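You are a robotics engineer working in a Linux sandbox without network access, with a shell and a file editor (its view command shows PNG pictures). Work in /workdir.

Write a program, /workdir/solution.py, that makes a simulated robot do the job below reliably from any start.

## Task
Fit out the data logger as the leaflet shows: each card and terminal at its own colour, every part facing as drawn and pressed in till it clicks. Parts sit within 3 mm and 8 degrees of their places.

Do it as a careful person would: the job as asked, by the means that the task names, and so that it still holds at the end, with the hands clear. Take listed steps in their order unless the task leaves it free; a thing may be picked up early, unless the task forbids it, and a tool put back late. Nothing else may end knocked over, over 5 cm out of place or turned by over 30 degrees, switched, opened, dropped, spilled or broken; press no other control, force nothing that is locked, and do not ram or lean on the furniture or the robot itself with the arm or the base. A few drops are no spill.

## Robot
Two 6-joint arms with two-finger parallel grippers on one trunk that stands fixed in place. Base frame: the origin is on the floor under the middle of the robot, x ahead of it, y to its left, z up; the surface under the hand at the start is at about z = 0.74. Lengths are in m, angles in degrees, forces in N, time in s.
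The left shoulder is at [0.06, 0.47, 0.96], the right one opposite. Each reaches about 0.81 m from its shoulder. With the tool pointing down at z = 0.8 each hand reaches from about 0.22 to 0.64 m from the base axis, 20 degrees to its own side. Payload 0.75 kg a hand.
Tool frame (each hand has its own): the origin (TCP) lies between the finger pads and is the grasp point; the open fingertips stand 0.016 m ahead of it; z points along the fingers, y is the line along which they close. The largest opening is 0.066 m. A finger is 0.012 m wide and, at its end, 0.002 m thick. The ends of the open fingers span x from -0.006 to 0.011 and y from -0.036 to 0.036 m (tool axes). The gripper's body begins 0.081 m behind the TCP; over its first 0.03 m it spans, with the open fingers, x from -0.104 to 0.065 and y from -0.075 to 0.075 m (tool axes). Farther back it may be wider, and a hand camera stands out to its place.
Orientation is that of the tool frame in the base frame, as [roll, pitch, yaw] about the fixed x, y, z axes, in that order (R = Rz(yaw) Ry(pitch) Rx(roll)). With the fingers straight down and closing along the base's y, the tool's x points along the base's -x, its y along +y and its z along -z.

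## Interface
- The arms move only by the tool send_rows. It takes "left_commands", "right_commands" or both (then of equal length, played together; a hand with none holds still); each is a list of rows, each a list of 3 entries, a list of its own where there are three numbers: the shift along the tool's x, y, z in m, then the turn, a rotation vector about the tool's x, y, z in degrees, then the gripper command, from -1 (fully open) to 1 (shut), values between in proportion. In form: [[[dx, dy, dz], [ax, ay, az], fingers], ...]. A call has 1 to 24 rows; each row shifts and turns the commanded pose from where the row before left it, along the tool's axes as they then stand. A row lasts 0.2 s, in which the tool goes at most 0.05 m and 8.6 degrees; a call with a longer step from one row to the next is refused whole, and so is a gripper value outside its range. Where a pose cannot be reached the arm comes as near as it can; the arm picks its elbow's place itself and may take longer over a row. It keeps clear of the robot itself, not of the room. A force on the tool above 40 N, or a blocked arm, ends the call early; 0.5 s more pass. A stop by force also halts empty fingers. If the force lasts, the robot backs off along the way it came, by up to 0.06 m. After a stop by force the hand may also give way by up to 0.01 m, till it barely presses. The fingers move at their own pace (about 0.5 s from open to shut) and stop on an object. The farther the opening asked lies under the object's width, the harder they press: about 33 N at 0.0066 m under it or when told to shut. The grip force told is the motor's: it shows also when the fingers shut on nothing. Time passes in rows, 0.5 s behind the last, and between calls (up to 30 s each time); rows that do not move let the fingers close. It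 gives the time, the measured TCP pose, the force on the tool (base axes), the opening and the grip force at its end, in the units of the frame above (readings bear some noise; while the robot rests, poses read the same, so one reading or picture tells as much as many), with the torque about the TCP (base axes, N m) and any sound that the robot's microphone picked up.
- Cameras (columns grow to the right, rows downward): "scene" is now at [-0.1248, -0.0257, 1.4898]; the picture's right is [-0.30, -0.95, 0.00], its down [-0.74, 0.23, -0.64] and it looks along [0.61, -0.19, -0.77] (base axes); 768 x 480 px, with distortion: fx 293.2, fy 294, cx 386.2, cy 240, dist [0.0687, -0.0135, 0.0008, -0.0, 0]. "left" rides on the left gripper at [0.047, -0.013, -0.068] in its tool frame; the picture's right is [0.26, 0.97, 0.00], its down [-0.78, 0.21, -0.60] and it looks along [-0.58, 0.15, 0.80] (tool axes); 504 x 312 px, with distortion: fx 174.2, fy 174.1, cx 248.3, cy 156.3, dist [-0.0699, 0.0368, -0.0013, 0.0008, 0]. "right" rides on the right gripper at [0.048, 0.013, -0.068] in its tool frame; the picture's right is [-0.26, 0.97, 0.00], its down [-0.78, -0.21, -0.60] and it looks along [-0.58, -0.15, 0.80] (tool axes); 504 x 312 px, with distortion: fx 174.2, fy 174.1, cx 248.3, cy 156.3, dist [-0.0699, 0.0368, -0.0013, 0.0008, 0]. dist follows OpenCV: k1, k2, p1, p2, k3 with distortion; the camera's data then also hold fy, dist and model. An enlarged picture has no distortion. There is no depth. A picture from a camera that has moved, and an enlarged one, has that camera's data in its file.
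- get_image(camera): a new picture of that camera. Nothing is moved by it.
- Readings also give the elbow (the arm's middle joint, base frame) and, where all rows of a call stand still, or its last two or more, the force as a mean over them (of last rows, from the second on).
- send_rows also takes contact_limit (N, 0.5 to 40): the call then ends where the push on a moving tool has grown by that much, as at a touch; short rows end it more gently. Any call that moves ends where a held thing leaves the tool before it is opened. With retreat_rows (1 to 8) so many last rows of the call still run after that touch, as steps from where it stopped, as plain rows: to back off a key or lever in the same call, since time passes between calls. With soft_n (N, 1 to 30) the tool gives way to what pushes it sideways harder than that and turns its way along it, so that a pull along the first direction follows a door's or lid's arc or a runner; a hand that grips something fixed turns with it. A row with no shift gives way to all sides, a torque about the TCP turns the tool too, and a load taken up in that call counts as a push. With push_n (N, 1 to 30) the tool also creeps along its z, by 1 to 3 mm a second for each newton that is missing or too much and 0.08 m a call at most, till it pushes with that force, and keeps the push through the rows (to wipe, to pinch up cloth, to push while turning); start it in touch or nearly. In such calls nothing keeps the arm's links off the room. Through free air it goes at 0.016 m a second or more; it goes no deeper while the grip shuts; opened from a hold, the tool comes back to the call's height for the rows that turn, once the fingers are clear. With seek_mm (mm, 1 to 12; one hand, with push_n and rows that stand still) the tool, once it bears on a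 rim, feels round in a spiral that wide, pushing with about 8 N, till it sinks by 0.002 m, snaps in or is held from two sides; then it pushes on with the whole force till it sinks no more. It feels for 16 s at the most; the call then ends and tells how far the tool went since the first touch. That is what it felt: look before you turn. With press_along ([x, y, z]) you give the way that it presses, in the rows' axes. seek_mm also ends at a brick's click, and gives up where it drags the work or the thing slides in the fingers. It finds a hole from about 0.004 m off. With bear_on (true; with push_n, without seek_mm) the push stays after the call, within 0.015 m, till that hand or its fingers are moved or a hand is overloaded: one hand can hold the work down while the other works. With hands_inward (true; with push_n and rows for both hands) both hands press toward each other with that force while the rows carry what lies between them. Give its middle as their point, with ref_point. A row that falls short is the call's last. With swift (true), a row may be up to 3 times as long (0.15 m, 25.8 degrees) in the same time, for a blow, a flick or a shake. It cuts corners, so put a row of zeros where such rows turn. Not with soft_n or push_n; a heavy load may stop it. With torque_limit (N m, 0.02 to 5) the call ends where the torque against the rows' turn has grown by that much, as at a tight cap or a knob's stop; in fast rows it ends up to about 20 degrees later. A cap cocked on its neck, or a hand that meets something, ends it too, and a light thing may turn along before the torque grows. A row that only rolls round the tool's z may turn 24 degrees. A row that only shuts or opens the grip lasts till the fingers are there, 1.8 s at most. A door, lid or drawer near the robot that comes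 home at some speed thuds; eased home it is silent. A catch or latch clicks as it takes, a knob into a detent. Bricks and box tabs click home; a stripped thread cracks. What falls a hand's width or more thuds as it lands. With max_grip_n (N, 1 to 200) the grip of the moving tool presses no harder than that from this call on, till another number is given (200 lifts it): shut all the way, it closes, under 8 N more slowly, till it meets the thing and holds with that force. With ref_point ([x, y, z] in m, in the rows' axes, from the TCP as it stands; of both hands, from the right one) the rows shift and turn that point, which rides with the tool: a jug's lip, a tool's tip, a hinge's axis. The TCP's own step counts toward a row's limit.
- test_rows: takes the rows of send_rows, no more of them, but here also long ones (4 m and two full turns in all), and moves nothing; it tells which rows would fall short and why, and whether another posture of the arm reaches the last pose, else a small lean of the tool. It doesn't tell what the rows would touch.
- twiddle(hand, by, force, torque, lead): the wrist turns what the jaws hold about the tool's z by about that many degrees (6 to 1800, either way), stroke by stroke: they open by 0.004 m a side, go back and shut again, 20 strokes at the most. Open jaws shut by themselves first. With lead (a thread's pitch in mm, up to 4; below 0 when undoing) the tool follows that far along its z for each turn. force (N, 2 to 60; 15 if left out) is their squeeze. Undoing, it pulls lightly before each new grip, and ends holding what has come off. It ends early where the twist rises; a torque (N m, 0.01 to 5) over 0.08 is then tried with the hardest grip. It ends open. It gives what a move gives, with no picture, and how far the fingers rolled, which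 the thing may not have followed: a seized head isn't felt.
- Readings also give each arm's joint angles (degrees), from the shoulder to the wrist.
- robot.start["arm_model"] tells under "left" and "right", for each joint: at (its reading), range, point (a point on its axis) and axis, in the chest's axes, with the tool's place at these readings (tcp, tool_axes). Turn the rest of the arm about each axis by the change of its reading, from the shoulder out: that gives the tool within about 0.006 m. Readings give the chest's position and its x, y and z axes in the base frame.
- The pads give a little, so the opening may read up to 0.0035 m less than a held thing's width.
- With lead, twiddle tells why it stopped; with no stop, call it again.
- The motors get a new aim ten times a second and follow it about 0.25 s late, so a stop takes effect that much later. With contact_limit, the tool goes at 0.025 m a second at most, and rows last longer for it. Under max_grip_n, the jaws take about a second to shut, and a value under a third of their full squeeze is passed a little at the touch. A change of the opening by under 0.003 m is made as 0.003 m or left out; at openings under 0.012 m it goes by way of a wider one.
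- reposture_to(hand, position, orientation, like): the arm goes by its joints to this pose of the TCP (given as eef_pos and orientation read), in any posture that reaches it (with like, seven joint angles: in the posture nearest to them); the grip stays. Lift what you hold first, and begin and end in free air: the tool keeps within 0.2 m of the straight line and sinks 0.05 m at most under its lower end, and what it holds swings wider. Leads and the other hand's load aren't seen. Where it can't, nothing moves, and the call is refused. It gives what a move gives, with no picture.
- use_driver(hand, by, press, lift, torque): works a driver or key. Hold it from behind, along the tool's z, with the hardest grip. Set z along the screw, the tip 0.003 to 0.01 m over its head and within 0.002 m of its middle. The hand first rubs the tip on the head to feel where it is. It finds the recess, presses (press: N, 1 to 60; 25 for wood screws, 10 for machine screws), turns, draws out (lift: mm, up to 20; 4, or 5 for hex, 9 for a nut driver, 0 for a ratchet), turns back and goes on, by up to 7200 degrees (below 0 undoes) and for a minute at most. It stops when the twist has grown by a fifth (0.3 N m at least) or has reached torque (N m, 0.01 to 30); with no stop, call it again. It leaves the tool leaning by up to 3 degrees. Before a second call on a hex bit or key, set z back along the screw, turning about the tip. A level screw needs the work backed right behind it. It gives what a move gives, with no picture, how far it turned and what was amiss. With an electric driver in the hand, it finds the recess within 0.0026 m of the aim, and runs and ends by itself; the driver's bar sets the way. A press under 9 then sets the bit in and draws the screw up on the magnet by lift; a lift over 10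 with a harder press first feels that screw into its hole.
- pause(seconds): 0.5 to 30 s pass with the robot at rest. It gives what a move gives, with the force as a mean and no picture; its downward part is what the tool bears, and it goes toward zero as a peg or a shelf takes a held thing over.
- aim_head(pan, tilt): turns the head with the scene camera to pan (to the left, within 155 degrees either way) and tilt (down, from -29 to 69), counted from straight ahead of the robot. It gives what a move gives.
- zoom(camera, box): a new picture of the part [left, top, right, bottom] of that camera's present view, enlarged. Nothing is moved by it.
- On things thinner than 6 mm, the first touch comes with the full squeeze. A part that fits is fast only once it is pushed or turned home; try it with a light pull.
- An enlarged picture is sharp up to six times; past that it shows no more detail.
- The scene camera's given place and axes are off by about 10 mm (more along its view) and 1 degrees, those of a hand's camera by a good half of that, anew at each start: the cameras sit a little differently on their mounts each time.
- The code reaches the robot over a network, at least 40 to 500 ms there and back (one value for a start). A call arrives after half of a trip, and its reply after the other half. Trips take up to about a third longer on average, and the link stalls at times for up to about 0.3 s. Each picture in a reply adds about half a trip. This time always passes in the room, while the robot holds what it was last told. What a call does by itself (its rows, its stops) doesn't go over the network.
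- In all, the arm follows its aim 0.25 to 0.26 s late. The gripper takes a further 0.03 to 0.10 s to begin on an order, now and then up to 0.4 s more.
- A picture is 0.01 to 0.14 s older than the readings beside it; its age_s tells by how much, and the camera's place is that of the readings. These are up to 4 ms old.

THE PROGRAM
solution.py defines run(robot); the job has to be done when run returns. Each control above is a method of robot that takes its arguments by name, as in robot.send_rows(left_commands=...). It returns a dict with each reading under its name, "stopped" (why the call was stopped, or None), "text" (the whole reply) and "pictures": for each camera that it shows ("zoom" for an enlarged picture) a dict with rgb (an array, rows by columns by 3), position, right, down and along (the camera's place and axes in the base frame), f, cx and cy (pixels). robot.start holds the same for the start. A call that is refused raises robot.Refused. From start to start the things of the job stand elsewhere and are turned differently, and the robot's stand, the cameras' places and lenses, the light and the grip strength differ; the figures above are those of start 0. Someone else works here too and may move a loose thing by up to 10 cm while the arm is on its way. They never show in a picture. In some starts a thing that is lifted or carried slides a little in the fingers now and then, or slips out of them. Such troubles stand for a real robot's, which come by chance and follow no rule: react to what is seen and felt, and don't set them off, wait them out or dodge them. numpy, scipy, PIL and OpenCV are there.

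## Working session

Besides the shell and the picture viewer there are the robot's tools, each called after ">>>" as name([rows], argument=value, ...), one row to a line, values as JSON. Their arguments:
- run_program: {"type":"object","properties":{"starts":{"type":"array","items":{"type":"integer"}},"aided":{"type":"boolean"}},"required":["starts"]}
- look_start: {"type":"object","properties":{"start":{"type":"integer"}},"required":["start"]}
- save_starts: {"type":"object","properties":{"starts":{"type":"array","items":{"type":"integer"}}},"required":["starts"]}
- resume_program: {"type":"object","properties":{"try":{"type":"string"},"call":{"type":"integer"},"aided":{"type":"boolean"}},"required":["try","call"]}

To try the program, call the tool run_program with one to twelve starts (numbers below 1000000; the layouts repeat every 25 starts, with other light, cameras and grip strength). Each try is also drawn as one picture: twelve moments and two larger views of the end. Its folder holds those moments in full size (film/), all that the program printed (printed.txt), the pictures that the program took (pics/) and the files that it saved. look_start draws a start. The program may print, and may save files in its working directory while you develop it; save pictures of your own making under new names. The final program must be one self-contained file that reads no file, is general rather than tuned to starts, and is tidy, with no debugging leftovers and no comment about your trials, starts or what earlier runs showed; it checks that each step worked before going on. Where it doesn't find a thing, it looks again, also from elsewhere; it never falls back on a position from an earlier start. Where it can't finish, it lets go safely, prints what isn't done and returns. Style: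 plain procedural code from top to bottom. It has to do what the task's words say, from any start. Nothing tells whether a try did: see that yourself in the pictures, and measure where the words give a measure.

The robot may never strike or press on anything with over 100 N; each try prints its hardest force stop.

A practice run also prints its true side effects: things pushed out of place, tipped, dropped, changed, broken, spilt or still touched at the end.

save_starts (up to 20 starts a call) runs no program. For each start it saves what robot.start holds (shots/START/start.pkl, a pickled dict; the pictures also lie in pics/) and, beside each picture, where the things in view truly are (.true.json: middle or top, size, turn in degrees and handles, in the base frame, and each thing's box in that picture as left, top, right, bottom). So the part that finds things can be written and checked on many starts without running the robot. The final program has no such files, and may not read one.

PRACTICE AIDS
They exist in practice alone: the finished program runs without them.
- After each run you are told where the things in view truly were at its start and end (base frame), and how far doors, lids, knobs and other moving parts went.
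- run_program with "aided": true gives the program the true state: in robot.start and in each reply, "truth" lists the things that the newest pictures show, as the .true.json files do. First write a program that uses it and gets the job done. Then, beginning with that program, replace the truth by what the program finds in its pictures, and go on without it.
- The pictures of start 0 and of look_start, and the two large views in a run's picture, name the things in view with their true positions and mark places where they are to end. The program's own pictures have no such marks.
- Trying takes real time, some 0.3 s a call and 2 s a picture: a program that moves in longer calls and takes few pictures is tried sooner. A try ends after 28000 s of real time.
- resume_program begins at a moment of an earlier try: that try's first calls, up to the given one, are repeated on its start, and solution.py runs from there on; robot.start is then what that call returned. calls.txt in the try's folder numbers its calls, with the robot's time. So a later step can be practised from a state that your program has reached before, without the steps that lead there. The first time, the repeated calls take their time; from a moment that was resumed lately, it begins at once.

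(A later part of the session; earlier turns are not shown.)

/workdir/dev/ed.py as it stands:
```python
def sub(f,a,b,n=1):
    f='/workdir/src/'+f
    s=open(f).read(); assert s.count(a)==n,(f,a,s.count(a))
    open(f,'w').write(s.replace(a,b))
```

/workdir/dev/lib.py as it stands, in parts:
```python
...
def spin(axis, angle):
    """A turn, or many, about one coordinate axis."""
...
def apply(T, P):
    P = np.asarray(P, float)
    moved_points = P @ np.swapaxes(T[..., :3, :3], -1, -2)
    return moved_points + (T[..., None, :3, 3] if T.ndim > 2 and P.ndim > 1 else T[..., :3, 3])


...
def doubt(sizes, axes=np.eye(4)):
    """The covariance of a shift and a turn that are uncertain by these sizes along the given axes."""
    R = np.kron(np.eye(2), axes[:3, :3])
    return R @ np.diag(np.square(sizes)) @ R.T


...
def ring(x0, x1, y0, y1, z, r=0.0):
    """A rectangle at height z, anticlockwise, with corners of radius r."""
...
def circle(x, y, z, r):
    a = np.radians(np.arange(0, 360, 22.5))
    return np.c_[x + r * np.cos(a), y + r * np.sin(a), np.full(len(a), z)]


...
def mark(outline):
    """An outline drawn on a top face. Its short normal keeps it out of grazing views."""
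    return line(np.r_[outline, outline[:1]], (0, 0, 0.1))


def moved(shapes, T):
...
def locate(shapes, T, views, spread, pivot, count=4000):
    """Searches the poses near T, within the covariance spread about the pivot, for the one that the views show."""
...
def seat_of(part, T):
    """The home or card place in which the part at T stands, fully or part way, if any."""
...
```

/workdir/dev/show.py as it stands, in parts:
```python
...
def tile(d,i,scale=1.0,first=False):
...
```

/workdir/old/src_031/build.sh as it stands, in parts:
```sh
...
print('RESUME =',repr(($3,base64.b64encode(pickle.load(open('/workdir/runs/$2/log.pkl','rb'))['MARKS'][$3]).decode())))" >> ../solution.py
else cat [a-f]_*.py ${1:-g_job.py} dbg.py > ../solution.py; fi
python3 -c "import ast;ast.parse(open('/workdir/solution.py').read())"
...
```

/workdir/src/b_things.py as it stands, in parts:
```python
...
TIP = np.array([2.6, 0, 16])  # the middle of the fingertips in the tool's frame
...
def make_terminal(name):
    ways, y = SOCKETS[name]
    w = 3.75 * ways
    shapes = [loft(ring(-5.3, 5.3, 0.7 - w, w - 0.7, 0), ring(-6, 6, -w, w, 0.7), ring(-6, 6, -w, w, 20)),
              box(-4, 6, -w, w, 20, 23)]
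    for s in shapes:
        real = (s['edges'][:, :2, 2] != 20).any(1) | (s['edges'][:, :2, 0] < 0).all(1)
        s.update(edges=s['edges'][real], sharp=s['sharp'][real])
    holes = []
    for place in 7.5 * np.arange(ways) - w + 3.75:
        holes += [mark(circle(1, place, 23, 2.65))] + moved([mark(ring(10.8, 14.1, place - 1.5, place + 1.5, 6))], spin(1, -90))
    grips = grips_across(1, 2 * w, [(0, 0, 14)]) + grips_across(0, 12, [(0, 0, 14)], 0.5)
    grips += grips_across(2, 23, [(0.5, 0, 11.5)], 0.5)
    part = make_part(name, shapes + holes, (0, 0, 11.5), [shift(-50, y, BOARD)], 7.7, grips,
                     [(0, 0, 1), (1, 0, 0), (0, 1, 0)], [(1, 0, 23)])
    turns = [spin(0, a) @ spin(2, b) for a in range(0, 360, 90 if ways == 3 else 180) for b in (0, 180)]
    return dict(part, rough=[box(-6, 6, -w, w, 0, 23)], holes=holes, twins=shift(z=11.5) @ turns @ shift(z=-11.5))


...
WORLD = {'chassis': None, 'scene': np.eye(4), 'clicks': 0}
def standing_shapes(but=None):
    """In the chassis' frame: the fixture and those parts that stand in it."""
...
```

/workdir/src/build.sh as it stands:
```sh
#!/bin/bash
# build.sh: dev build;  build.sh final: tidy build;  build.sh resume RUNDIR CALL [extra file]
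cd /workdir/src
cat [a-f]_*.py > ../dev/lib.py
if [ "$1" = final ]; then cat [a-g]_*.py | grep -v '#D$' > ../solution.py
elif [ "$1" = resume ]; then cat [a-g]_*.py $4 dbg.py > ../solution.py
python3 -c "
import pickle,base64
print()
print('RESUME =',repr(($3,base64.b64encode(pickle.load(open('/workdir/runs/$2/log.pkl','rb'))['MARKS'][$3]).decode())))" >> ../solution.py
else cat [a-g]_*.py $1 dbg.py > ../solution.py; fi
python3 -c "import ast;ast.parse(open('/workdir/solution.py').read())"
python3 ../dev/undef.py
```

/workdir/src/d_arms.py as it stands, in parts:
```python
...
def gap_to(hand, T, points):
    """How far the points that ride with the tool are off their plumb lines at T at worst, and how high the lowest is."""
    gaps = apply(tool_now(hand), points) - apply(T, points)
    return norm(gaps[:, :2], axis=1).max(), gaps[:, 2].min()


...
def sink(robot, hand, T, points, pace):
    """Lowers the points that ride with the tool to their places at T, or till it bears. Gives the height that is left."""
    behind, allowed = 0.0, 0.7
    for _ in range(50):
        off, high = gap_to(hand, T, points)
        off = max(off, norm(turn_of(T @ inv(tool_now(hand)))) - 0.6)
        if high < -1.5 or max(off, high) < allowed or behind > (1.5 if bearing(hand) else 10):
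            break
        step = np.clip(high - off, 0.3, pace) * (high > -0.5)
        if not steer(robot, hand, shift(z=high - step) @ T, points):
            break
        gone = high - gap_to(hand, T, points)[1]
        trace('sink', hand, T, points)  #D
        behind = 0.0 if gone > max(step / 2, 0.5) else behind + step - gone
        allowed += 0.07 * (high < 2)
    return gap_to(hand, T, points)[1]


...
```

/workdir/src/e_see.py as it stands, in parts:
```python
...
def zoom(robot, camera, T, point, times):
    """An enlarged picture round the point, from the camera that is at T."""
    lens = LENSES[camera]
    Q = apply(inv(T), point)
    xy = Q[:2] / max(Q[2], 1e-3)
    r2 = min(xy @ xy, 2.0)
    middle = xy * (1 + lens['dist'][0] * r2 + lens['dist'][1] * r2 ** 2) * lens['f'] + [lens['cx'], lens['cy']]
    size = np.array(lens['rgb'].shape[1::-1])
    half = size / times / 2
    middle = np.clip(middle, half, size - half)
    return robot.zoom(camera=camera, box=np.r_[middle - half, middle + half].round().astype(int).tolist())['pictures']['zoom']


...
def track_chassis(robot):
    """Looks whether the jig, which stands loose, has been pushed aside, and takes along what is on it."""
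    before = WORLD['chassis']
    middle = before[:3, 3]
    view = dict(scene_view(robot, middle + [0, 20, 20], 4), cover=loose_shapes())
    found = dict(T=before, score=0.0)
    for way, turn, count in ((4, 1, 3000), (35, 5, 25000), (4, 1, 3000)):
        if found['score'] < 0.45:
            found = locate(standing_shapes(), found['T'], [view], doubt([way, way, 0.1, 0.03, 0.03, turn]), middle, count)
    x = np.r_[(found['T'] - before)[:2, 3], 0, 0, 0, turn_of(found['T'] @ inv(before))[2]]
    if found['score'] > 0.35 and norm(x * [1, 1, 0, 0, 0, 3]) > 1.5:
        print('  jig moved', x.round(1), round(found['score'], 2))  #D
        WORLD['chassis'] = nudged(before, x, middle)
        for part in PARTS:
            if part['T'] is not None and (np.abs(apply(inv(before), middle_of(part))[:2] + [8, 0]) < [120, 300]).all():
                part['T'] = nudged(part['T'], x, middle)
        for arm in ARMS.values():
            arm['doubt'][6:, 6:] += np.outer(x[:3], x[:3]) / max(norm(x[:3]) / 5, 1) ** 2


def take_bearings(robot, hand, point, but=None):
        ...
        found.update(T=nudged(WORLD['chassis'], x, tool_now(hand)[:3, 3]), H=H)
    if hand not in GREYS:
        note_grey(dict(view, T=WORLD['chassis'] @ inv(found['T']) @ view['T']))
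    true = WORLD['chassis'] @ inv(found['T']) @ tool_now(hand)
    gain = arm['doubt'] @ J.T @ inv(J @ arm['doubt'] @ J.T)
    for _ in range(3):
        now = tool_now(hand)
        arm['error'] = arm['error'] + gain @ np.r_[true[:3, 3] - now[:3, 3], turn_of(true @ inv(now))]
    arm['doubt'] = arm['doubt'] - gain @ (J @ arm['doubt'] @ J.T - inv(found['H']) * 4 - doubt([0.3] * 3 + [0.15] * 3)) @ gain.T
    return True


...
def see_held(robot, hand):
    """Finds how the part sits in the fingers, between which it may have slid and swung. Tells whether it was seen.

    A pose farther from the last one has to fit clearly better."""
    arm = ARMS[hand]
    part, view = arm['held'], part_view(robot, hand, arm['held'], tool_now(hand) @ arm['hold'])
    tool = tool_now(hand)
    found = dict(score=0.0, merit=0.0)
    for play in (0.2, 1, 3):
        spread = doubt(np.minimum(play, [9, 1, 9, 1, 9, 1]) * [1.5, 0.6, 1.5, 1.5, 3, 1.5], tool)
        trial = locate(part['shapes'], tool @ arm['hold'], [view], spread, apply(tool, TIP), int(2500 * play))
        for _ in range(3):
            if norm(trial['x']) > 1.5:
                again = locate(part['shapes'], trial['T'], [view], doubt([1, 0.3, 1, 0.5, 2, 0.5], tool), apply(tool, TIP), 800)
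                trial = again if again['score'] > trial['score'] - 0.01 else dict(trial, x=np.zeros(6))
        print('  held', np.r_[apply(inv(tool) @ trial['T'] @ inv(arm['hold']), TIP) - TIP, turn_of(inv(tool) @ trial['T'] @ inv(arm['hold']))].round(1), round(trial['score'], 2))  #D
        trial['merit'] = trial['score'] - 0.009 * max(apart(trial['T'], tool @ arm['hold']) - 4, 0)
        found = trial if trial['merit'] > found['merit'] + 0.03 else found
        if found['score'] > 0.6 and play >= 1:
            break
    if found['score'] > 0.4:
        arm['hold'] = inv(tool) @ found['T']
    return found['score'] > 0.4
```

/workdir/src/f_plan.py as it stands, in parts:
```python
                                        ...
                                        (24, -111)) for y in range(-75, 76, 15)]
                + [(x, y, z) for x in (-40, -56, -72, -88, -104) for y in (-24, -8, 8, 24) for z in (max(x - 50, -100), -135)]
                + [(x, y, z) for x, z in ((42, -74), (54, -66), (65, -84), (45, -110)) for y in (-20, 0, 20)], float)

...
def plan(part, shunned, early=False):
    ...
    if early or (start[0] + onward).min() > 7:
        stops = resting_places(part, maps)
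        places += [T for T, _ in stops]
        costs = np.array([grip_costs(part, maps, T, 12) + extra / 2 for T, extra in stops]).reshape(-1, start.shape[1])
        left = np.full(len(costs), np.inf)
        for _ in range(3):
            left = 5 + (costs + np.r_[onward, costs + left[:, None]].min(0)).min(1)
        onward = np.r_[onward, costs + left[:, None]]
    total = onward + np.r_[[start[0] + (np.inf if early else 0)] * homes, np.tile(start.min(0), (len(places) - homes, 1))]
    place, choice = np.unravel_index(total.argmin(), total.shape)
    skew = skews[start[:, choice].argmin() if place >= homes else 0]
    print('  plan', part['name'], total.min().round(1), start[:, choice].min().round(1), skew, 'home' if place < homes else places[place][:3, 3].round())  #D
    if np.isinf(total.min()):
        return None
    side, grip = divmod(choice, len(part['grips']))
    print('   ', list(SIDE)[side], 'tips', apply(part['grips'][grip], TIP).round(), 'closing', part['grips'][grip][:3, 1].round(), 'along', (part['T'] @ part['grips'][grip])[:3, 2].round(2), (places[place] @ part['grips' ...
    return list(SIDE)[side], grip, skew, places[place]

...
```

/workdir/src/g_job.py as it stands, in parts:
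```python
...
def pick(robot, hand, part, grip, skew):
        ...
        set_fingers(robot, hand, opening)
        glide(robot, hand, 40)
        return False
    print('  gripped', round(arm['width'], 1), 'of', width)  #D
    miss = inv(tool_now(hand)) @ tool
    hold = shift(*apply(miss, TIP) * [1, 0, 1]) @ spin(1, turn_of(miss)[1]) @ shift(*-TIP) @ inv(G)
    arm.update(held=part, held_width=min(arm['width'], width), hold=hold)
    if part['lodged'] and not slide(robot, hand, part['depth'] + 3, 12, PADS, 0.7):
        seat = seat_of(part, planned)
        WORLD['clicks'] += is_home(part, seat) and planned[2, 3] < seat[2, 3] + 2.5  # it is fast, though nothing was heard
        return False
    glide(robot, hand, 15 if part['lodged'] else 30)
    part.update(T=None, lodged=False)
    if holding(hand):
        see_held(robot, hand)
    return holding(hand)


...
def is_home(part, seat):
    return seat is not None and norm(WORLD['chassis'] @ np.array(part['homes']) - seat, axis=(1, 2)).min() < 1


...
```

```bash
cd /workdir/src; PYTHONPATH=../dev python3 - <<'E'
from ed import sub
sub('b_things.py', """        holes += [mark(circle(1, place, 23, 2.65))] + moved([mark(ring(10.8, 14.1, place - 1.5, place + 1.5, 6))], spin(1, -90))
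""", """        screw, entry = mark(circle(1, place, 23, 2.65)), mark(ring(10.8, 14.1, place - 1.5, place + 1.5, 6))
        holes += [screw] + moved([entry], spin(1, -90))
""")
sub('d_arms.py', '"""How far the points that ride with the tool are off their plumb lines at T at worst, and how high the lowest is."""',
 '"""How far the points, which ride with the tool, are off their plumb lines at T, and how high the lowest is."""')
sub('d_arms.py', '"""Lowers the points that ride with the tool to their places at T, or till it bears. Gives the height that is left."""',
 '"""Lowers the points, which ride with the tool, to their places at T or till it bears. Gives the height left."""')
sub('e_see.py', """    return robot.zoom(camera=camera, box=np.r_[middle - half, middle + half].round().astype(int).tolist())['pictures']['zoom']
""", """    window = np.r_[middle - half, middle + half].round().astype(int).tolist()
    return robot.zoom(camera=camera, box=window)['pictures']['zoom']
""")
sub('e_see.py', """            found = locate(standing_shapes(), found['T'], [view], doubt([way, way, 0.1, 0.03, 0.03, turn]), middle, count)
""", """            spread = doubt([way, way, 0.1, 0.03, 0.03, turn])
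            found = locate(standing_shapes(), found['T'], [view], spread, middle, count)
""")
sub('e_see.py', """    arm['doubt'] = arm['doubt'] - gain @ (J @ arm['doubt'] @ J.T - inv(found['H']) * 4 - doubt([0.3] * 3 + [0.15] * 3)) @ gain.T
""", """    learnt = J @ arm['doubt'] @ J.T - inv(found['H']) * 4 - doubt([0.3] * 3 + [0.15] * 3)
    arm['doubt'] = arm['doubt'] - gain @ learnt @ gain.T
""")
sub('e_see.py', """                again = locate(part['shapes'], trial['T'], [view], doubt([1, 0.3, 1, 0.5, 2, 0.5], tool), apply(tool, TIP), 800)
""", """                again = locate(part['shapes'], trial['T'], [view], narrow, apply(tool, TIP), 800)
""")
sub('e_see.py', """    found = dict(score=0.0, merit=0.0)
    for play""", """    found, narrow = dict(score=0.0, merit=0.0), doubt([1, 0.3, 1, 0.5, 2, 0.5], tool)
    for play""")
sub('f_plan.py', """                + [(x, y, z) for x in (-40, -56, -72, -88, -104) for y in (-24, -8, 8, 24) for z in (max(x - 50, -100), -135)]
""", """                + [(x, y, z) for x in range(-104, -39, 16) for y in (-24, -8, 8, 24) for z in (max(x - 50, -100), -135)]
""")
sub('f_plan.py', """    total = onward + np.r_[[start[0] + (np.inf if early else 0)] * homes, np.tile(start.min(0), (len(places) - homes, 1))]
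""", """    total = onward + np.array([start[0] + (np.inf if early else 0)] * homes + [start.min(0)] * (len(places) - homes))
""")
sub('g_job.py', """        seat = seat_of(part, planned)
        WORLD['clicks'] += is_home(part, seat) and planned[2, 3] < seat[2, 3] + 2.5  # it is fast, though nothing was heard
""", """        seat = seat_of(part, planned)  # a part that is fast in its home has clicked, even if unheard
        WORLD['clicks'] += is_home(part, seat) and planned[2, 3] < seat[2, 3] + 2.5
""")
E
for f in [a-g]_*.py; do grep -v '#D$' $f | awk -v f=$f 'length>120 {print f": "length": "$0}'; done; ./build.sh
```

```text
unused globals ['make_card', 'make_terminal']
```

>>> run_program(starts=[70,80,95,120,130,145,155,180,61,62,63,64])

```text
start 70: the program ran to its end; ended at 1717 s after 1231 calls; force stops 0; side effects: none; picture: runs/050_start70/film.png
truly, at the start (base frame, m): power card middle [0.543, 0.187, 0.785], turned -90.0 degrees; processor card middle [0.543, 0.267, 0.785], turned -90.0 degrees; input card middle [0.543, 0.147, 0.785], turned -90.0 degrees; memory card middle [0.543, 0.227, 0.785], turned -90.0 degrees; card retainer middle [0.657, -0.15, 0.752], turned 100.0 degrees; radio module middle [0.544, -0.279, 0.76], turned -42.0 degrees; two way terminal middle [0.307, -0.077, 0.746], turned -13.0 degrees; three way terminal middle [0.364, -0.116, 0.746], turned 131.0 degrees; four way terminal middle [0.416, -0.245, 0.754], turned 24.0 degrees; logger chassis middle [0.543, 0.005, 0.793], turned -90.0 degrees; logger assembly jig middle [0.535, 0.005, 0.755], turned -90.0 degrees; data logger leaflet middle [0.802, 0.016, 0.873], turned -91.0 degrees
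truly, at the end (base frame, m): power card middle [0.564, 0.065, 0.807], turned -90.0 degrees; processor card middle [0.564, 0.037, 0.807], turned -90.0 degrees; input card middle [0.564, 0.01, 0.807], turned -90.0 degrees; memory card middle [0.564, -0.018, 0.807], turned -90.0 degrees; card retainer middle [0.588, 0.024, 0.836], turned 90.0 degrees; radio module middle [0.572, -0.072, 0.795], turned -90.0 degrees; two way terminal middle [0.494, 0.066, 0.782], turned -90.0 degrees; three way terminal middle [0.494, 0.022, 0.782], turned -90.0 degrees; four way terminal middle [0.494, -0.03, 0.782], turned -90.0 degrees; red work t-shirt middle [0.527, -0.462, 0.784], its own corners (two of the hem, then the upper outer ends) [[0.434, -0.47, 0.743], [0.537, -0.444, 0.742], [0.446, -0.587, 0.752], [0.459, -0.403, 0.741]], the middle of its top edge [0.636, -0.493, 0.744], 12% lying open
                                                                                                                                                                                                                                                                                                                                                                                                                                                                                                                                                                                                                                                                                                                                                                                                                                                                                                                                                                                                                                                                                                                                                                                                                                                                                                                                                                                                                                                                                                                                                        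                                                                                                                                                                                                                                                                                                                                                                                                                                                                                                                                                                                                                                                                                                                                                                                                                                                                                                                                                                                              .
cpu 253 pictures 221 calls 1231 not done []

start 80: the program ran to its end; ended at 2084 s after 1218 calls; force stops 0; side effects: none; picture: runs/050_start80/film.png
truly, at the start (base frame, m): power card middle [0.543, 0.137, 0.785], turned -90.0 degrees; processor card middle [0.543, 0.217, 0.785], turned -90.0 degrees; input card middle [0.543, 0.097, 0.785], turned -90.0 degrees; memory card middle [0.543, 0.177, 0.785], turned -90.0 degrees; card retainer middle [0.666, -0.269, 0.75], turned 100.0 degrees; radio module middle [0.52, -0.282, 0.76], turned 178.0 degrees; two way terminal middle [0.398, -0.217, 0.747], turned -39.0 degrees; three way terminal middle [0.436, -0.146, 0.754], turned 179.0 degrees; four way terminal middle [0.34, -0.211, 0.746], turned 88.0 degrees; logger chassis middle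 [0.543, -0.045, 0.793], turned -90.0 degrees; logger assembly jig middle [0.535, -0.045, 0.755], turned -90.0 degrees; red work t-shirt middle [0.527, -0.512, 0.784], its own corners (two of the hem, then the upper outer ends) [[0.434, -0.52, 0.743], [0.537, -0.494, 0.742], [0.446, -0.637, 0.752], [0.459, -0.453, 0.741]], the middle of its top edge [0.636, -0.543, 0.744], 12% lying open
truly, at the end (base frame, m): power card middle [0.565, 0.018, 0.807], turned -90.0 degrees; processor card middle [0.565, -0.011, 0.807], turned -90.0 degrees; input card middle [0.565, -0.038, 0.807], turned -90.0 degrees; memory card middle [0.565, -0.066, 0.808], turned -90.0 degrees; card retainer middle [0.589, -0.024, 0.836], turned -90.0 degrees; radio module middle [0.573, -0.12, 0.795], turned -90.0 degrees; two way terminal middle [0.495, 0.018, 0.782], turned -90.0 degrees; three way terminal middle [0.495, -0.026, 0.782], turned -90.0 degrees; four way terminal middle [0.495, -0.078, 0.782], turned -90.0 degrees; red work t-shirt middle [0.527, -0.512, 0.784], its own corners (two of the hem, then the upper outer ends) [[0.434, -0.52, 0.743], [0.537, -0.494, 0.742], [0.446, -0.637, 0.752], [0.459, -0.453, 0.741]], the middle of its top edge [0.636, -0.543, 0.744], 12% lying open
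                                                                                                                                                                                                                                                                                                                                                                                                                                                                                                                                                                                                                                                                                                                                                                                                                                                                                                                                                                                                                                                                                                                                                                                                                                                                                                                                                                                                                                                                                                                                                                                                                                                                                                                                                                                                                                                                                                                                                                                                                                                                                                                                                                                                                                                                                                                                                                                                                                                                                                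                                                      .
cpu 217 pictures 203 calls 1218 not done []

start 95: the program ran to its end; ended at 1461 s after 1131 calls; force stops 0; side effects: none; picture: runs/050_start95/film.png
truly, at the start (base frame, m): power card middle [0.543, 0.187, 0.785], turned -90.0 degrees; processor card middle [0.543, 0.267, 0.785], turned -90.0 degrees; input card middle [0.543, 0.147, 0.785], turned -90.0 degrees; memory card middle [0.543, 0.227, 0.785], turned -90.0 degrees; card retainer middle [0.657, -0.15, 0.752], turned 100.0 degrees; radio module middle [0.544, -0.279, 0.76], turned -42.0 degrees; two way terminal middle [0.307, -0.077, 0.746], turned -13.0 degrees; three way terminal middle [0.364, -0.116, 0.746], turned 131.0 degrees; four way terminal middle [0.416, -0.245, 0.754], turned 24.0 degrees; logger chassis middle [0.543, 0.005, 0.793], turned -90.0 degrees; logger assembly jig middle [0.535, 0.005, 0.755], turned -90.0 degrees
truly, at the end (base frame, m): power card middle [0.564, 0.066, 0.807], turned -90.0 degrees; processor card middle [0.564, 0.038, 0.807], turned -90.0 degrees; input card middle [0.564, 0.01, 0.807], turned -90.0 degrees; memory card middle [0.564, -0.018, 0.807], turned -90.0 degrees; card retainer middle [0.588, 0.025, 0.836], turned 90.0 degrees; radio module middle [0.572, -0.071, 0.795], turned -90.0 degrees; two way terminal middle [0.494, 0.067, 0.782], turned -90.0 degrees; three way terminal middle [0.494, 0.023, 0.782], turned -90.0 degrees; four way terminal middle [0.494, -0.029, 0.782], turned -90.0 degrees; red work t-shirt middle [0.527, -0.462, 0.784], its own corners (two of the hem, then the upper outer ends) [[0.434, -0.47, 0.743], [0.537, -0.444, 0.742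], [0.446, -0.587, 0.752], [0.459, -0.403, 0.741]], the middle of its top edge [0.636, -0.493, 0.744], 12% lying open
                                                                                                                                                                                                                                                                                                                                                                                                                                                                                                                                                                                                                                                                                                                                                                                                                                                                                                                                                                                                                                                                                                                                                                                                                                                                                                                                                                                                                                                                                                                                                                                                                                                                                                                                                                                                                                                                                                                                                                                                                                                                                                                                                                                                                                                                                                                                                                          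                                                                                                                                                                            .
cpu 208 pictures 196 calls 1131 not done []

start 120: the program ran to its end; ended at 1677 s after 1081 calls; force stops 0; side effects: none; picture: runs/050_start120/film.png
truly, at the start (base frame, m): power card middle [0.543, 0.187, 0.785], turned -90.0 degrees; processor card middle [0.543, 0.267, 0.785], turned -90.0 degrees; input card middle [0.543, 0.147, 0.785], turned -90.0 degrees; memory card middle [0.543, 0.227, 0.785], turned -90.0 degrees; card retainer middle [0.657, -0.15, 0.752], turned 100.0 degrees; radio module middle [0.544, -0.279, 0.76], turned -42.0 degrees; two way terminal middle [0.307, -0.077, 0.746], turned -13.0 degrees; three way terminal middle [0.364, -0.116, 0.746], turned 131.0 degrees; four way terminal middle [0.416, -0.245, 0.754], turned 24.0 degrees; logger chassis middle [0.543, 0.005, 0.793], turned -90.0 degrees; logger assembly jig middle [0.535, 0.005, 0.755], turned -90.0 degrees; red work t-shirt middle [0.527, -0.462, 0.784], its own corners (two of the hem, then the upper outer ends) [[0.434, -0.47, 0.743], [0.537, -0.444, 0.742], [0.446, -0.587, 0.752], [0.459, -0.403, 0.741]], the middle of its top edge [0.636, -0.493, 0.744], 12% lying open
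truly, at the end (base frame, m): power card middle [0.564, 0.066, 0.807], turned -90.0 degrees; processor card middle [0.564, 0.038, 0.807], turned -90.0 degrees; input card middle [0.564, 0.011, 0.807], turned -90.0 degrees; memory card middle [0.565, -0.018, 0.807], turned -91.0 degrees; card retainer middle [0.588, 0.024, 0.836], turned 90.0 degrees; radio module middle [0.572, -0.072, 0.795], turned -90.0 degrees; two way terminal middle [0.494, 0.066, 0.782], turned -90.0 degrees; three way terminal middle [0.494, 0.022, 0.782], turned -90.0 degrees; four way terminal middle [0.494, -0.03, 0.782], turned -90.0 degrees; red work t-shirt middle [0.527, -0.462, 0.784], its own corners (two of the hem, then the upper outer ends) [[0.434, -0.47, 0.743], [0.537, -0.444, 0.742], [0.446, -0.587, 0.752], [0.459, -0.403, 0.741]], the middle of its top edge [0.636, -0.493, 0.744], 12% lying open
                                                                                                                                                                                                                                                                                                                                                                                                                                                                                                                                                                                                                                                                                                                                                                                                                                                                                                                                                                                                                                                                                                                                                                                                                                                                                                                                                                                                                                                                                                                                                       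                                                                                                                                                                                                                                                                                                                                                                                                                                                                                                                                                                                                                                                                                                                                                                                                                                                                                                                                                                                               .
cpu 266 pictures 220 calls 1081 not done []

start 130: the program ran to its end; ended at 2186 s after 1427 calls; force stops 0; side effects: none; picture: runs/050_start130/film.png
truly, at the start (base frame, m): power card middle [0.543, 0.137, 0.785], turned -90.0 degrees; processor card middle [0.543, 0.217, 0.785], turned -90.0 degrees; input card middle [0.543, 0.097, 0.785], turned -90.0 degrees; memory card middle [0.543, 0.177, 0.785], turned -90.0 degrees; card retainer middle [0.666, -0.269, 0.75], turned 100.0 degrees; radio module middle [0.52, -0.282, 0.76], turned 178.0 degrees; two way terminal middle [0.398, -0.217, 0.747], turned -39.0 degrees; three way terminal middle [0.436, -0.146, 0.754], turned 179.0 degrees; four way terminal middle [0.34, -0.211, 0.746], turned 88.0 degrees; red work t-shirt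 middle [0.527, -0.512, 0.784], its own corners (two of the hem, then the upper outer ends) [[0.433, -0.52, 0.743], [0.537, -0.494, 0.742], [0.446, -0.637, 0.752], [0.459, -0.453, 0.741]], the middle of its top edge [0.636, -0.544, 0.744], 12% lying open; logger chassis middle [0.543, -0.045, 0.793], turned -90.0 degrees; logger assembly jig middle [0.535, -0.045, 0.755], turned -90.0 degrees; yellow bench cloth middle [0.738, 0.645, 0.764], its own corners [[0.802, 0.673, 0.742], [0.807, 0.585, 0.761], [0.679, 0.571, 0.754], [0.803, 0.756, 0.741]], 17% lying open
truly, at the end (base frame, m): power card middle [0.565, 0.015, 0.808], turned -90.0 degrees; processor card middle [0.565, -0.013, 0.807], turned -90.0 degrees; input card middle [0.565, -0.04, 0.807], turned -90.0 degrees; memory card middle [0.565, -0.068, 0.807], turned -90.0 degrees; card retainer middle [0.589, -0.026, 0.836], turned 90.0 degrees; radio module middle [0.573, -0.122, 0.795], turned -90.0 degrees; two way terminal middle [0.495, 0.016, 0.782], turned -90.0 degrees; three way terminal middle [0.495, -0.028, 0.782], turned -90.0 degrees; four way terminal middle [0.495, -0.08, 0.782], turned -90.0 degrees; red work t-shirt middle [0.527, -0.512, 0.784], its own corners (two of the hem, then the upper outer ends) [[0.433, -0.52, 0.743], [0.537, -0.494, 0.742], [0.446, -0.637, 0.752], [0.459, -0.453, 0.741]], the middle of its top edge [0.636, -0.544, 0.744], 12% lying open
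                                                                                                                                                                                                                                                                                                                                                                                                                                                                                                                                                                                                                                                                                                                                                                                                                                                                                                                                                                                                                                                                                                                                                                                                                                                                                                                                                                                                                                                                                                                                                                                                                                                                                                                                                                                                                                                                                                                                                                                                                                                                                                                                                                                                                                                                                                                                                                                                                                                                                                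                                                      .
cpu 199 pictures 241 calls 1427 not done []

start 145: the program ran to its end; ended at 1062 s after 639 calls; force stops 0; side effects: none; picture: runs/050_start145/film.png
truly, at the start (base frame, m): power card middle [0.543, 0.187, 0.785], turned -90.0 degrees; processor card middle [0.543, 0.267, 0.785], turned -90.0 degrees; input card middle [0.543, 0.147, 0.785], turned -90.0 degrees; memory card middle [0.543, 0.227, 0.785], turned -90.0 degrees; card retainer middle [0.657, -0.15, 0.752], turned 100.0 degrees; radio module middle [0.544, -0.279, 0.76], turned -42.0 degrees; two way terminal middle [0.307, -0.077, 0.746], turned -13.0 degrees; three way terminal middle [0.364, -0.116, 0.746], turned 131.0 degrees; four way terminal middle [0.416, -0.245, 0.754], turned 23.0 degrees; logger chassis middle [0.543, 0.005, 0.793], turned -90.0 degrees; logger assembly jig middle [0.535, 0.005, 0.755], turned -90.0 degrees; red work t-shirt middle [0.527, -0.462, 0.784], its own corners (two of the hem, then the upper outer ends) [[0.433, -0.47, 0.743], [0.537, -0.444, 0.742], [0.446, -0.587, 0.752], [0.459, -0.403, 0.741]], the middle of its top edge [0.636, -0.494, 0.744], 12% lying open
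truly, at the end (base frame, m): power card middle [0.564, 0.066, 0.807], turned -90.0 degrees; processor card middle [0.564, 0.038, 0.807], turned -90.0 degrees; input card middle [0.564, 0.01, 0.807], turned -90.0 degrees; memory card middle [0.564, -0.018, 0.807], turned -90.0 degrees; card retainer middle [0.683, -0.147, 0.747], turned 87.0 degrees; radio module middle [0.544, -0.28, 0.76], turned -42.0 degrees; two way terminal middle [0.307, -0.077, 0.746], turned -13.0 degrees; three way terminal middle [0.364, -0.116, 0.746], turned 131.0 degrees; four way terminal middle [0.416, -0.245, 0.754], turned 23.0 degrees; red work t-shirt middle [0.527, -0.462, 0.784], its own corners (two of the hem, then the upper outer ends) [[0.433, -0.47, 0.743], [0.537, -0.444, 0.742], [0.446, -0.587, 0.752], [0.459, -0.403, 0.741]], the middle of its top edge [0.636, -0.494, 0.744], 12% lying open
                                                                                                                                                                                                                                                                                                                                                                                                                                                                                                                                                                                                                                                                                                                                                                                                                                                                                                                                                                                                                                                                                                                                                                                                                                                                                                                                                                                                                                                                                                                                                       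                                                                                                                                                                                                                                                                                                                                                                                                                                                                                                                                                                                                                                                                                                                                                                                                                                                                                                  .
cpu 421 pictures 234 calls 639 not done ['card retainer', 'radio module', 'two way terminal', 'three way terminal', 'four way terminal']

start 155: the program ran to its end; ended at 1919 s after 1604 calls; force stops 0; side effects: none; picture: runs/050_start155/film.png
truly, at the start (base frame, m): power card middle [0.543, 0.137, 0.785], turned -90.0 degrees; processor card middle [0.543, 0.217, 0.785], turned -90.0 degrees; input card middle [0.543, 0.097, 0.785], turned -90.0 degrees; memory card middle [0.543, 0.177, 0.785], turned -90.0 degrees; card retainer middle [0.666, -0.269, 0.75], turned 100.0 degrees; radio module middle [0.52, -0.282, 0.76], turned 178.0 degrees; two way terminal middle [0.398, -0.217, 0.747], turned -39.0 degrees; three way terminal middle [0.436, -0.146, 0.754], turned 179.0 degrees; four way terminal middle [0.34, -0.211, 0.746], turned 88.0 degrees; logger chassis middle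 [0.543, -0.045, 0.793], turned -90.0 degrees; logger assembly jig middle [0.535, -0.045, 0.755], turned -90.0 degrees; red work t-shirt middle [0.527, -0.512, 0.784], its own corners (two of the hem, then the upper outer ends) [[0.433, -0.52, 0.743], [0.537, -0.494, 0.742], [0.446, -0.637, 0.752], [0.459, -0.453, 0.741]], the middle of its top edge [0.636, -0.544, 0.744], 12% lying open
truly, at the end (base frame, m): power card middle [0.565, 0.016, 0.807], turned -90.0 degrees; processor card middle [0.565, -0.012, 0.807], turned -90.0 degrees; input card middle [0.565, -0.04, 0.807], turned -90.0 degrees; memory card middle [0.565, -0.068, 0.807], turned -90.0 degrees; card retainer middle [0.589, -0.026, 0.836], turned 90.0 degrees; radio module middle [0.573, -0.122, 0.795], turned -90.0 degrees; two way terminal middle [0.495, 0.016, 0.782], turned -90.0 degrees; three way terminal middle [0.495, -0.028, 0.782], turned -90.0 degrees; four way terminal middle [0.495, -0.08, 0.782], turned -91.0 degrees; red work t-shirt middle [0.527, -0.512, 0.784], its own corners (two of the hem, then the upper outer ends) [[0.433, -0.52, 0.743], [0.537, -0.494, 0.742], [0.446, -0.637, 0.752], [0.459, -0.453, 0.741]], the middle of its top edge [0.636, -0.544, 0.744], 12% lying open
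                                                                                                                                                                                                                                                                                                                                                                                                                                                                                                                                                                                                                                                                                                                                                                                                                                                                                                                                                                                                                                                                                                                                                                                                                                                                                                                                                                                                                                                                                                                                                                                                                                                                                                                                                                                                                                                                                                                                                                                                                                                                                                                                                                                                                                                                                                                                                                                                                                                                                                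                                                      .
cpu 224 pictures 278 calls 1604 not done []

start 180: the program ran to its end; ended at 1574 s after 1238 calls; force stops 0; side effects: none; picture: runs/050_start180/film.png
truly, at the start (base frame, m): power card middle [0.543, 0.137, 0.785], turned -90.0 degrees; processor card middle [0.543, 0.217, 0.785], turned -90.0 degrees; input card middle [0.543, 0.097, 0.785], turned -90.0 degrees; memory card middle [0.543, 0.177, 0.785], turned -90.0 degrees; card retainer middle [0.666, -0.269, 0.75], turned 100.0 degrees; radio module middle [0.52, -0.282, 0.76], turned 178.0 degrees; two way terminal middle [0.398, -0.217, 0.747], turned -39.0 degrees; three way terminal middle [0.436, -0.146, 0.754], turned 179.0 degrees; four way terminal middle [0.34, -0.211, 0.746], turned 88.0 degrees; logger chassis middle [0.543, -0.045, 0.793], turned -90.0 degrees; logger assembly jig middle [0.535, -0.045, 0.755], turned -90.0 degrees
truly, at the end (base frame, m): power card middle [0.564, 0.016, 0.808], turned -90.0 degrees; processor card middle [0.564, -0.012, 0.807], turned -90.0 degrees; input card middle [0.564, -0.039, 0.807], turned -90.0 degrees; memory card middle [0.564, -0.067, 0.807], turned -90.0 degrees; card retainer middle [0.588, -0.025, 0.836], turned -90.0 degrees; radio module middle [0.572, -0.121, 0.795], turned -90.0 degrees; two way terminal middle [0.494, 0.017, 0.782], turned -90.0 degrees; three way terminal middle [0.494, -0.027, 0.782], turned -90.0 degrees; four way terminal middle [0.494, -0.079, 0.782], turned -90.0 degrees; red work t-shirt middle [0.527, -0.512, 0.784], its own corners (two of the hem, then the upper outer ends) [[0.433, -0.52, 0.743], [0.537, -0.494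, 0.742], [0.446, -0.637, 0.752], [0.459, -0.453, 0.741]], the middle of its top edge [0.636, -0.544, 0.744], 12% lying open
                                                                                                                                                                                                                                                                                                                                                                                                                                                                                                                                                                                                                                                                                                                                                                                                                                                                                                                                                                                                                                                                                                                                                                                                                                                                                                                                                                                                                                                                                                                                                                                                                                                                                                                                                                                                                                                                                                                                                                                                                                                                                                                                                                                                                                                                                                                                                                   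                                                                                                                                                                                   .
cpu 191 pictures 217 calls 1238 not done []

start 61: the program ran to its end; ended at 1337 s after 1067 calls; force stops 0; side effects: none; picture: runs/050_start61/film.png
truly, at the start (base frame, m): power card middle [0.543, 0.187, 0.785], turned -90.0 degrees; processor card middle [0.543, 0.267, 0.785], turned -90.0 degrees; input card middle [0.543, 0.147, 0.785], turned -90.0 degrees; memory card middle [0.543, 0.227, 0.785], turned -90.0 degrees; card retainer middle [0.552, -0.238, 0.753], turned -26.0 degrees; radio module middle [0.409, 0.118, 0.76], turned 142.0 degrees; two way terminal middle [0.457, -0.128, 0.754], turned -122.0 degrees; three way terminal middle [0.421, -0.043, 0.754], turned 119.0 degrees; four way terminal middle [0.405, -0.241, 0.751], turned -177.0 degrees; logger chassis middle [0.543, 0.005, 0.793], turned -90.0 degrees; logger assembly jig middle [0.535, 0.005, 0.755], turned -90.0 degrees; red work t-shirt middle [0.527, -0.462, 0.784], its own corners (two of the hem, then the upper outer ends) [[0.433, -0.47, 0.743], [0.537, -0.444, 0.742], [0.446, -0.587, 0.752], [0.459, -0.403, 0.741]], the middle of its top edge [0.636, -0.494, 0.744], 12% lying open; yellow bench cloth middle [0.738, 0.695, 0.764], its own corners [[0.802, 0.723, 0.742], [0.807, 0.635, 0.761], [0.679, 0.621, 0.754], [0.803, 0.806, 0.741]], 17% lying open
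truly, at the end (base frame, m): power card middle [0.564, 0.066, 0.807], turned -90.0 degrees; processor card middle [0.564, 0.038, 0.807], turned -90.0 degrees; input card middle [0.564, 0.01, 0.807], turned -91.0 degrees; memory card middle [0.565, -0.018, 0.807], turned -90.0 degrees; card retainer middle [0.588, 0.024, 0.836], turned -90.0 degrees; radio module middle [0.572, -0.072, 0.795], turned -90.0 degrees; two way terminal middle [0.494, 0.066, 0.782], turned -90.0 degrees; three way terminal middle [0.494, 0.022, 0.782], turned -90.0 degrees; four way terminal middle [0.494, -0.03, 0.782], turned -90.0 degrees; red work t-shirt middle [0.527, -0.462, 0.784], its own corners (two of the hem, then the upper outer ends) [[0.433, -0.47, 0.743], [0.537, -0.444, 0.742], [0.446, -0.587, 0.752], [0.459, -0.403, 0.741]], the middle of its top edge [0.636, -0.494, 0.744], 12% lying open
                                                                                                                                                                                                                                                                                                                                                                                                                                                                                                                                                                                                                                                                                                                                                                                                                                                                                                                                                                                                                                                                                                                                                                                                                                                                                                                                                                                                                                                                                                                                                       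                                                                                                                                                                                                                                                                                                                                                                                                                                                                                                                                                                                                                                                                                                                                                                                                                                                                                                                                                                                               .
cpu 149 pictures 184 calls 1067 not done []

start 62: the program ran to its end; ended at 3303 s after 1989 calls; force stops 0; side effects: none; picture: runs/050_start62/film.png
truly, at the start (base frame, m): power card middle [0.543, 0.187, 0.785], turned -90.0 degrees; processor card middle [0.543, 0.267, 0.785], turned -90.0 degrees; input card middle [0.543, 0.147, 0.785], turned -90.0 degrees; memory card middle [0.543, 0.227, 0.785], turned -90.0 degrees; card retainer middle [0.64, -0.238, 0.753], turned 116.0 degrees; radio module middle [0.556, -0.224, 0.76], turned 97.0 degrees; two way terminal middle [0.409, -0.213, 0.751], turned -137.0 degrees; three way terminal middle [0.42, -0.108, 0.754], turned 105.0 degrees; four way terminal middle [0.505, -0.266, 0.754], turned 59.0 degrees; red work t-shirt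 middle [0.527, -0.462, 0.784], its own corners (two of the hem, then the upper outer ends) [[0.433, -0.47, 0.743], [0.537, -0.444, 0.742], [0.446, -0.587, 0.752], [0.459, -0.403, 0.741]], the middle of its top edge [0.636, -0.494, 0.744], 12% lying open; logger chassis middle [0.543, 0.005, 0.793], turned -90.0 degrees; logger assembly jig middle [0.535, 0.005, 0.755], turned -90.0 degrees
truly, at the end (base frame, m): power card middle [0.564, 0.067, 0.807], turned -90.0 degrees; processor card middle [0.564, 0.039, 0.807], turned -90.0 degrees; input card middle [0.564, 0.011, 0.807], turned -90.0 degrees; memory card middle [0.564, -0.017, 0.807], turned -90.0 degrees; card retainer middle [0.588, 0.026, 0.835], turned -90.0 degrees; radio module middle [0.556, -0.224, 0.76], turned 97.0 degrees; two way terminal middle [0.397, -0.219, 0.747], turned 0.0 degrees; three way terminal middle [0.421, -0.108, 0.754], turned 105.0 degrees; four way terminal middle [0.506, -0.266, 0.754], turned 59.0 degrees; red work t-shirt middle [0.527, -0.462, 0.784], its own corners (two of the hem, then the upper outer ends) [[0.433, -0.47, 0.743], [0.537, -0.444, 0.742], [0.446, -0.587, 0.752], [0.459, -0.403, 0.741]], the middle of its top edge [0.636, -0.494, 0.744], 12% lying open
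                                                                                                                                                                                                                                                                                                                                                                                                                                                                                                                                                                                                                                                                                                                                                                                                                                                                                                                                                                                                                                                                                                                                                                                                                                                                                                                                                                                                                                                                                                                                                                                                                                                                                                                                                                                                                                                                                                                                                                                                                                                                                                                                                                                                                                                                                                                                                                                                                                                        .
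cpu 219 pictures 213 calls 1989 not done ['card retainer', 'radio module', 'two way terminal', 'three way terminal', 'four way terminal']

start 63: the program ran to its end; ended at 1418 s after 971 calls; force stops 0; side effects: none; picture: runs/050_start63/film.png
truly, at the start (base frame, m): power card middle [0.543, 0.137, 0.785], turned -90.0 degrees; processor card middle [0.543, 0.217, 0.785], turned -90.0 degrees; input card middle [0.543, 0.097, 0.785], turned -90.0 degrees; memory card middle [0.543, 0.177, 0.785], turned -90.0 degrees; card retainer middle [0.605, -0.329, 0.753], turned 145.0 degrees; radio module middle [0.532, -0.254, 0.76], turned 96.0 degrees; two way terminal middle [0.454, -0.301, 0.754], turned 88.0 degrees; three way terminal middle [0.345, -0.167, 0.746], turned 143.0 degrees; four way terminal middle [0.415, -0.354, 0.75], turned 176.0 degrees; red work t-shirt middle [0.527, -0.512, 0.784], its own corners (two of the hem, then the upper outer ends) [[0.433, -0.52, 0.743], [0.537, -0.494, 0.742], [0.446, -0.637, 0.752], [0.459, -0.453, 0.741]], the middle of its top edge [0.636, -0.544, 0.744], 12% lying open; yellow bench cloth middle [0.738, 0.645, 0.764], its own corners [[0.802, 0.673, 0.742], [0.807, 0.585, 0.761], [0.679, 0.571, 0.754], [0.803, 0.756, 0.741]], 17% lying open
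truly, at the end (base frame, m): power card middle [0.564, 0.017, 0.807], turned -90.0 degrees; processor card middle [0.564, -0.011, 0.807], turned -90.0 degrees; input card middle [0.564, -0.038, 0.807], turned -90.0 degrees; memory card middle [0.564, -0.067, 0.807], turned -90.0 degrees; card retainer middle [0.588, -0.025, 0.836], turned -90.0 degrees; radio module middle [0.572, -0.121, 0.795], turned -90.0 degrees; two way terminal middle [0.494, 0.017, 0.782], turned -90.0 degrees; three way terminal middle [0.494, -0.027, 0.782], turned -90.0 degrees; four way terminal middle [0.494, -0.079, 0.782], turned -90.0 degrees; red work t-shirt middle [0.527, -0.512, 0.784], its own corners (two of the hem, then the upper outer ends) [[0.433, -0.52, 0.743], [0.537, -0.494, 0.742], [0.446, -0.637, 0.752], [0.459, -0.453, 0.741]], the middle of its top edge [0.636, -0.544, 0.744], 12% lying open
                                                                                                                                                                                                                                                                                                                                                                                                                                                                                                                                                                                                                                                                                                                                                                                                                                                                                                                                                                                                                                                                                                                                                                                                                                                                                                                                                                                                                                                                                                                                                 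                                                                                                                                                                                                                                                                                                                                                                                                                                                                                                                                                                                                                                                                                                                                                                                                                                                                                                                                                                                                      .
cpu 168 pictures 177 calls 971 not done []

start 64: the program ran to its end; ended at 1353 s after 1072 calls; force stops 0; side effects: none; picture: runs/050_start64/film.png
truly, at the start (base frame, m): power card middle [0.543, 0.187, 0.785], turned -90.0 degrees; processor card middle [0.543, 0.267, 0.785], turned -90.0 degrees; input card middle [0.543, 0.147, 0.785], turned -90.0 degrees; memory card middle [0.543, 0.227, 0.785], turned -90.0 degrees; card retainer middle [0.547, -0.223, 0.753], turned -153.0 degrees; radio module middle [0.671, -0.089, 0.752], turned 4.0 degrees; two way terminal middle [0.429, -0.125, 0.754], turned -54.0 degrees; three way terminal middle [0.406, -0.069, 0.751], turned 36.0 degrees; four way terminal middle [0.35, -0.166, 0.746], turned 71.0 degrees; logger chassis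 middle [0.543, 0.005, 0.793], turned -90.0 degrees; logger assembly jig middle [0.535, 0.005, 0.755], turned -90.0 degrees; red work t-shirt middle [0.527, -0.462, 0.784], its own corners (two of the hem, then the upper outer ends) [[0.433, -0.47, 0.743], [0.537, -0.444, 0.742], [0.446, -0.587, 0.752], [0.459, -0.403, 0.741]], the middle of its top edge [0.636, -0.494, 0.744], 12% lying open
truly, at the end (base frame, m): power card middle [0.564, 0.066, 0.807], turned -90.0 degrees; processor card middle [0.564, 0.038, 0.807], turned -90.0 degrees; input card middle [0.564, 0.01, 0.807], turned -89.0 degrees; memory card middle [0.564, -0.018, 0.807], turned -90.0 degrees; card retainer middle [0.588, 0.024, 0.836], turned 90.0 degrees; radio module middle [0.572, -0.072, 0.795], turned -90.0 degrees; two way terminal middle [0.494, 0.066, 0.782], turned -90.0 degrees; three way terminal middle [0.494, 0.022, 0.782], turned -90.0 degrees; four way terminal middle [0.494, -0.03, 0.782], turned -90.0 degrees; red work t-shirt middle [0.527, -0.462, 0.784], its own corners (two of the hem, then the upper outer ends) [[0.433, -0.47, 0.743], [0.537, -0.444, 0.742], [0.446, -0.587, 0.752], [0.459, -0.403, 0.741]], the middle of its top edge [0.636, -0.494, 0.744], 12% lying open
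                                                                                                                                                                                                                                                                                                                                                                                                                                                                                                                                                                                                                                                                                                                                                                                                                                                                                                                                                                                                                                                                                                                                                                                                                                                                                                                                                                                                                                                                                                                                                                                                                                                                                                                                                                                                                                                                                                                                                                                                                                                                                                                                                                                                                                                                                                                                                                                                                                                                                                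                                                      .
cpu 201 pictures 191 calls 1072 not done []
```

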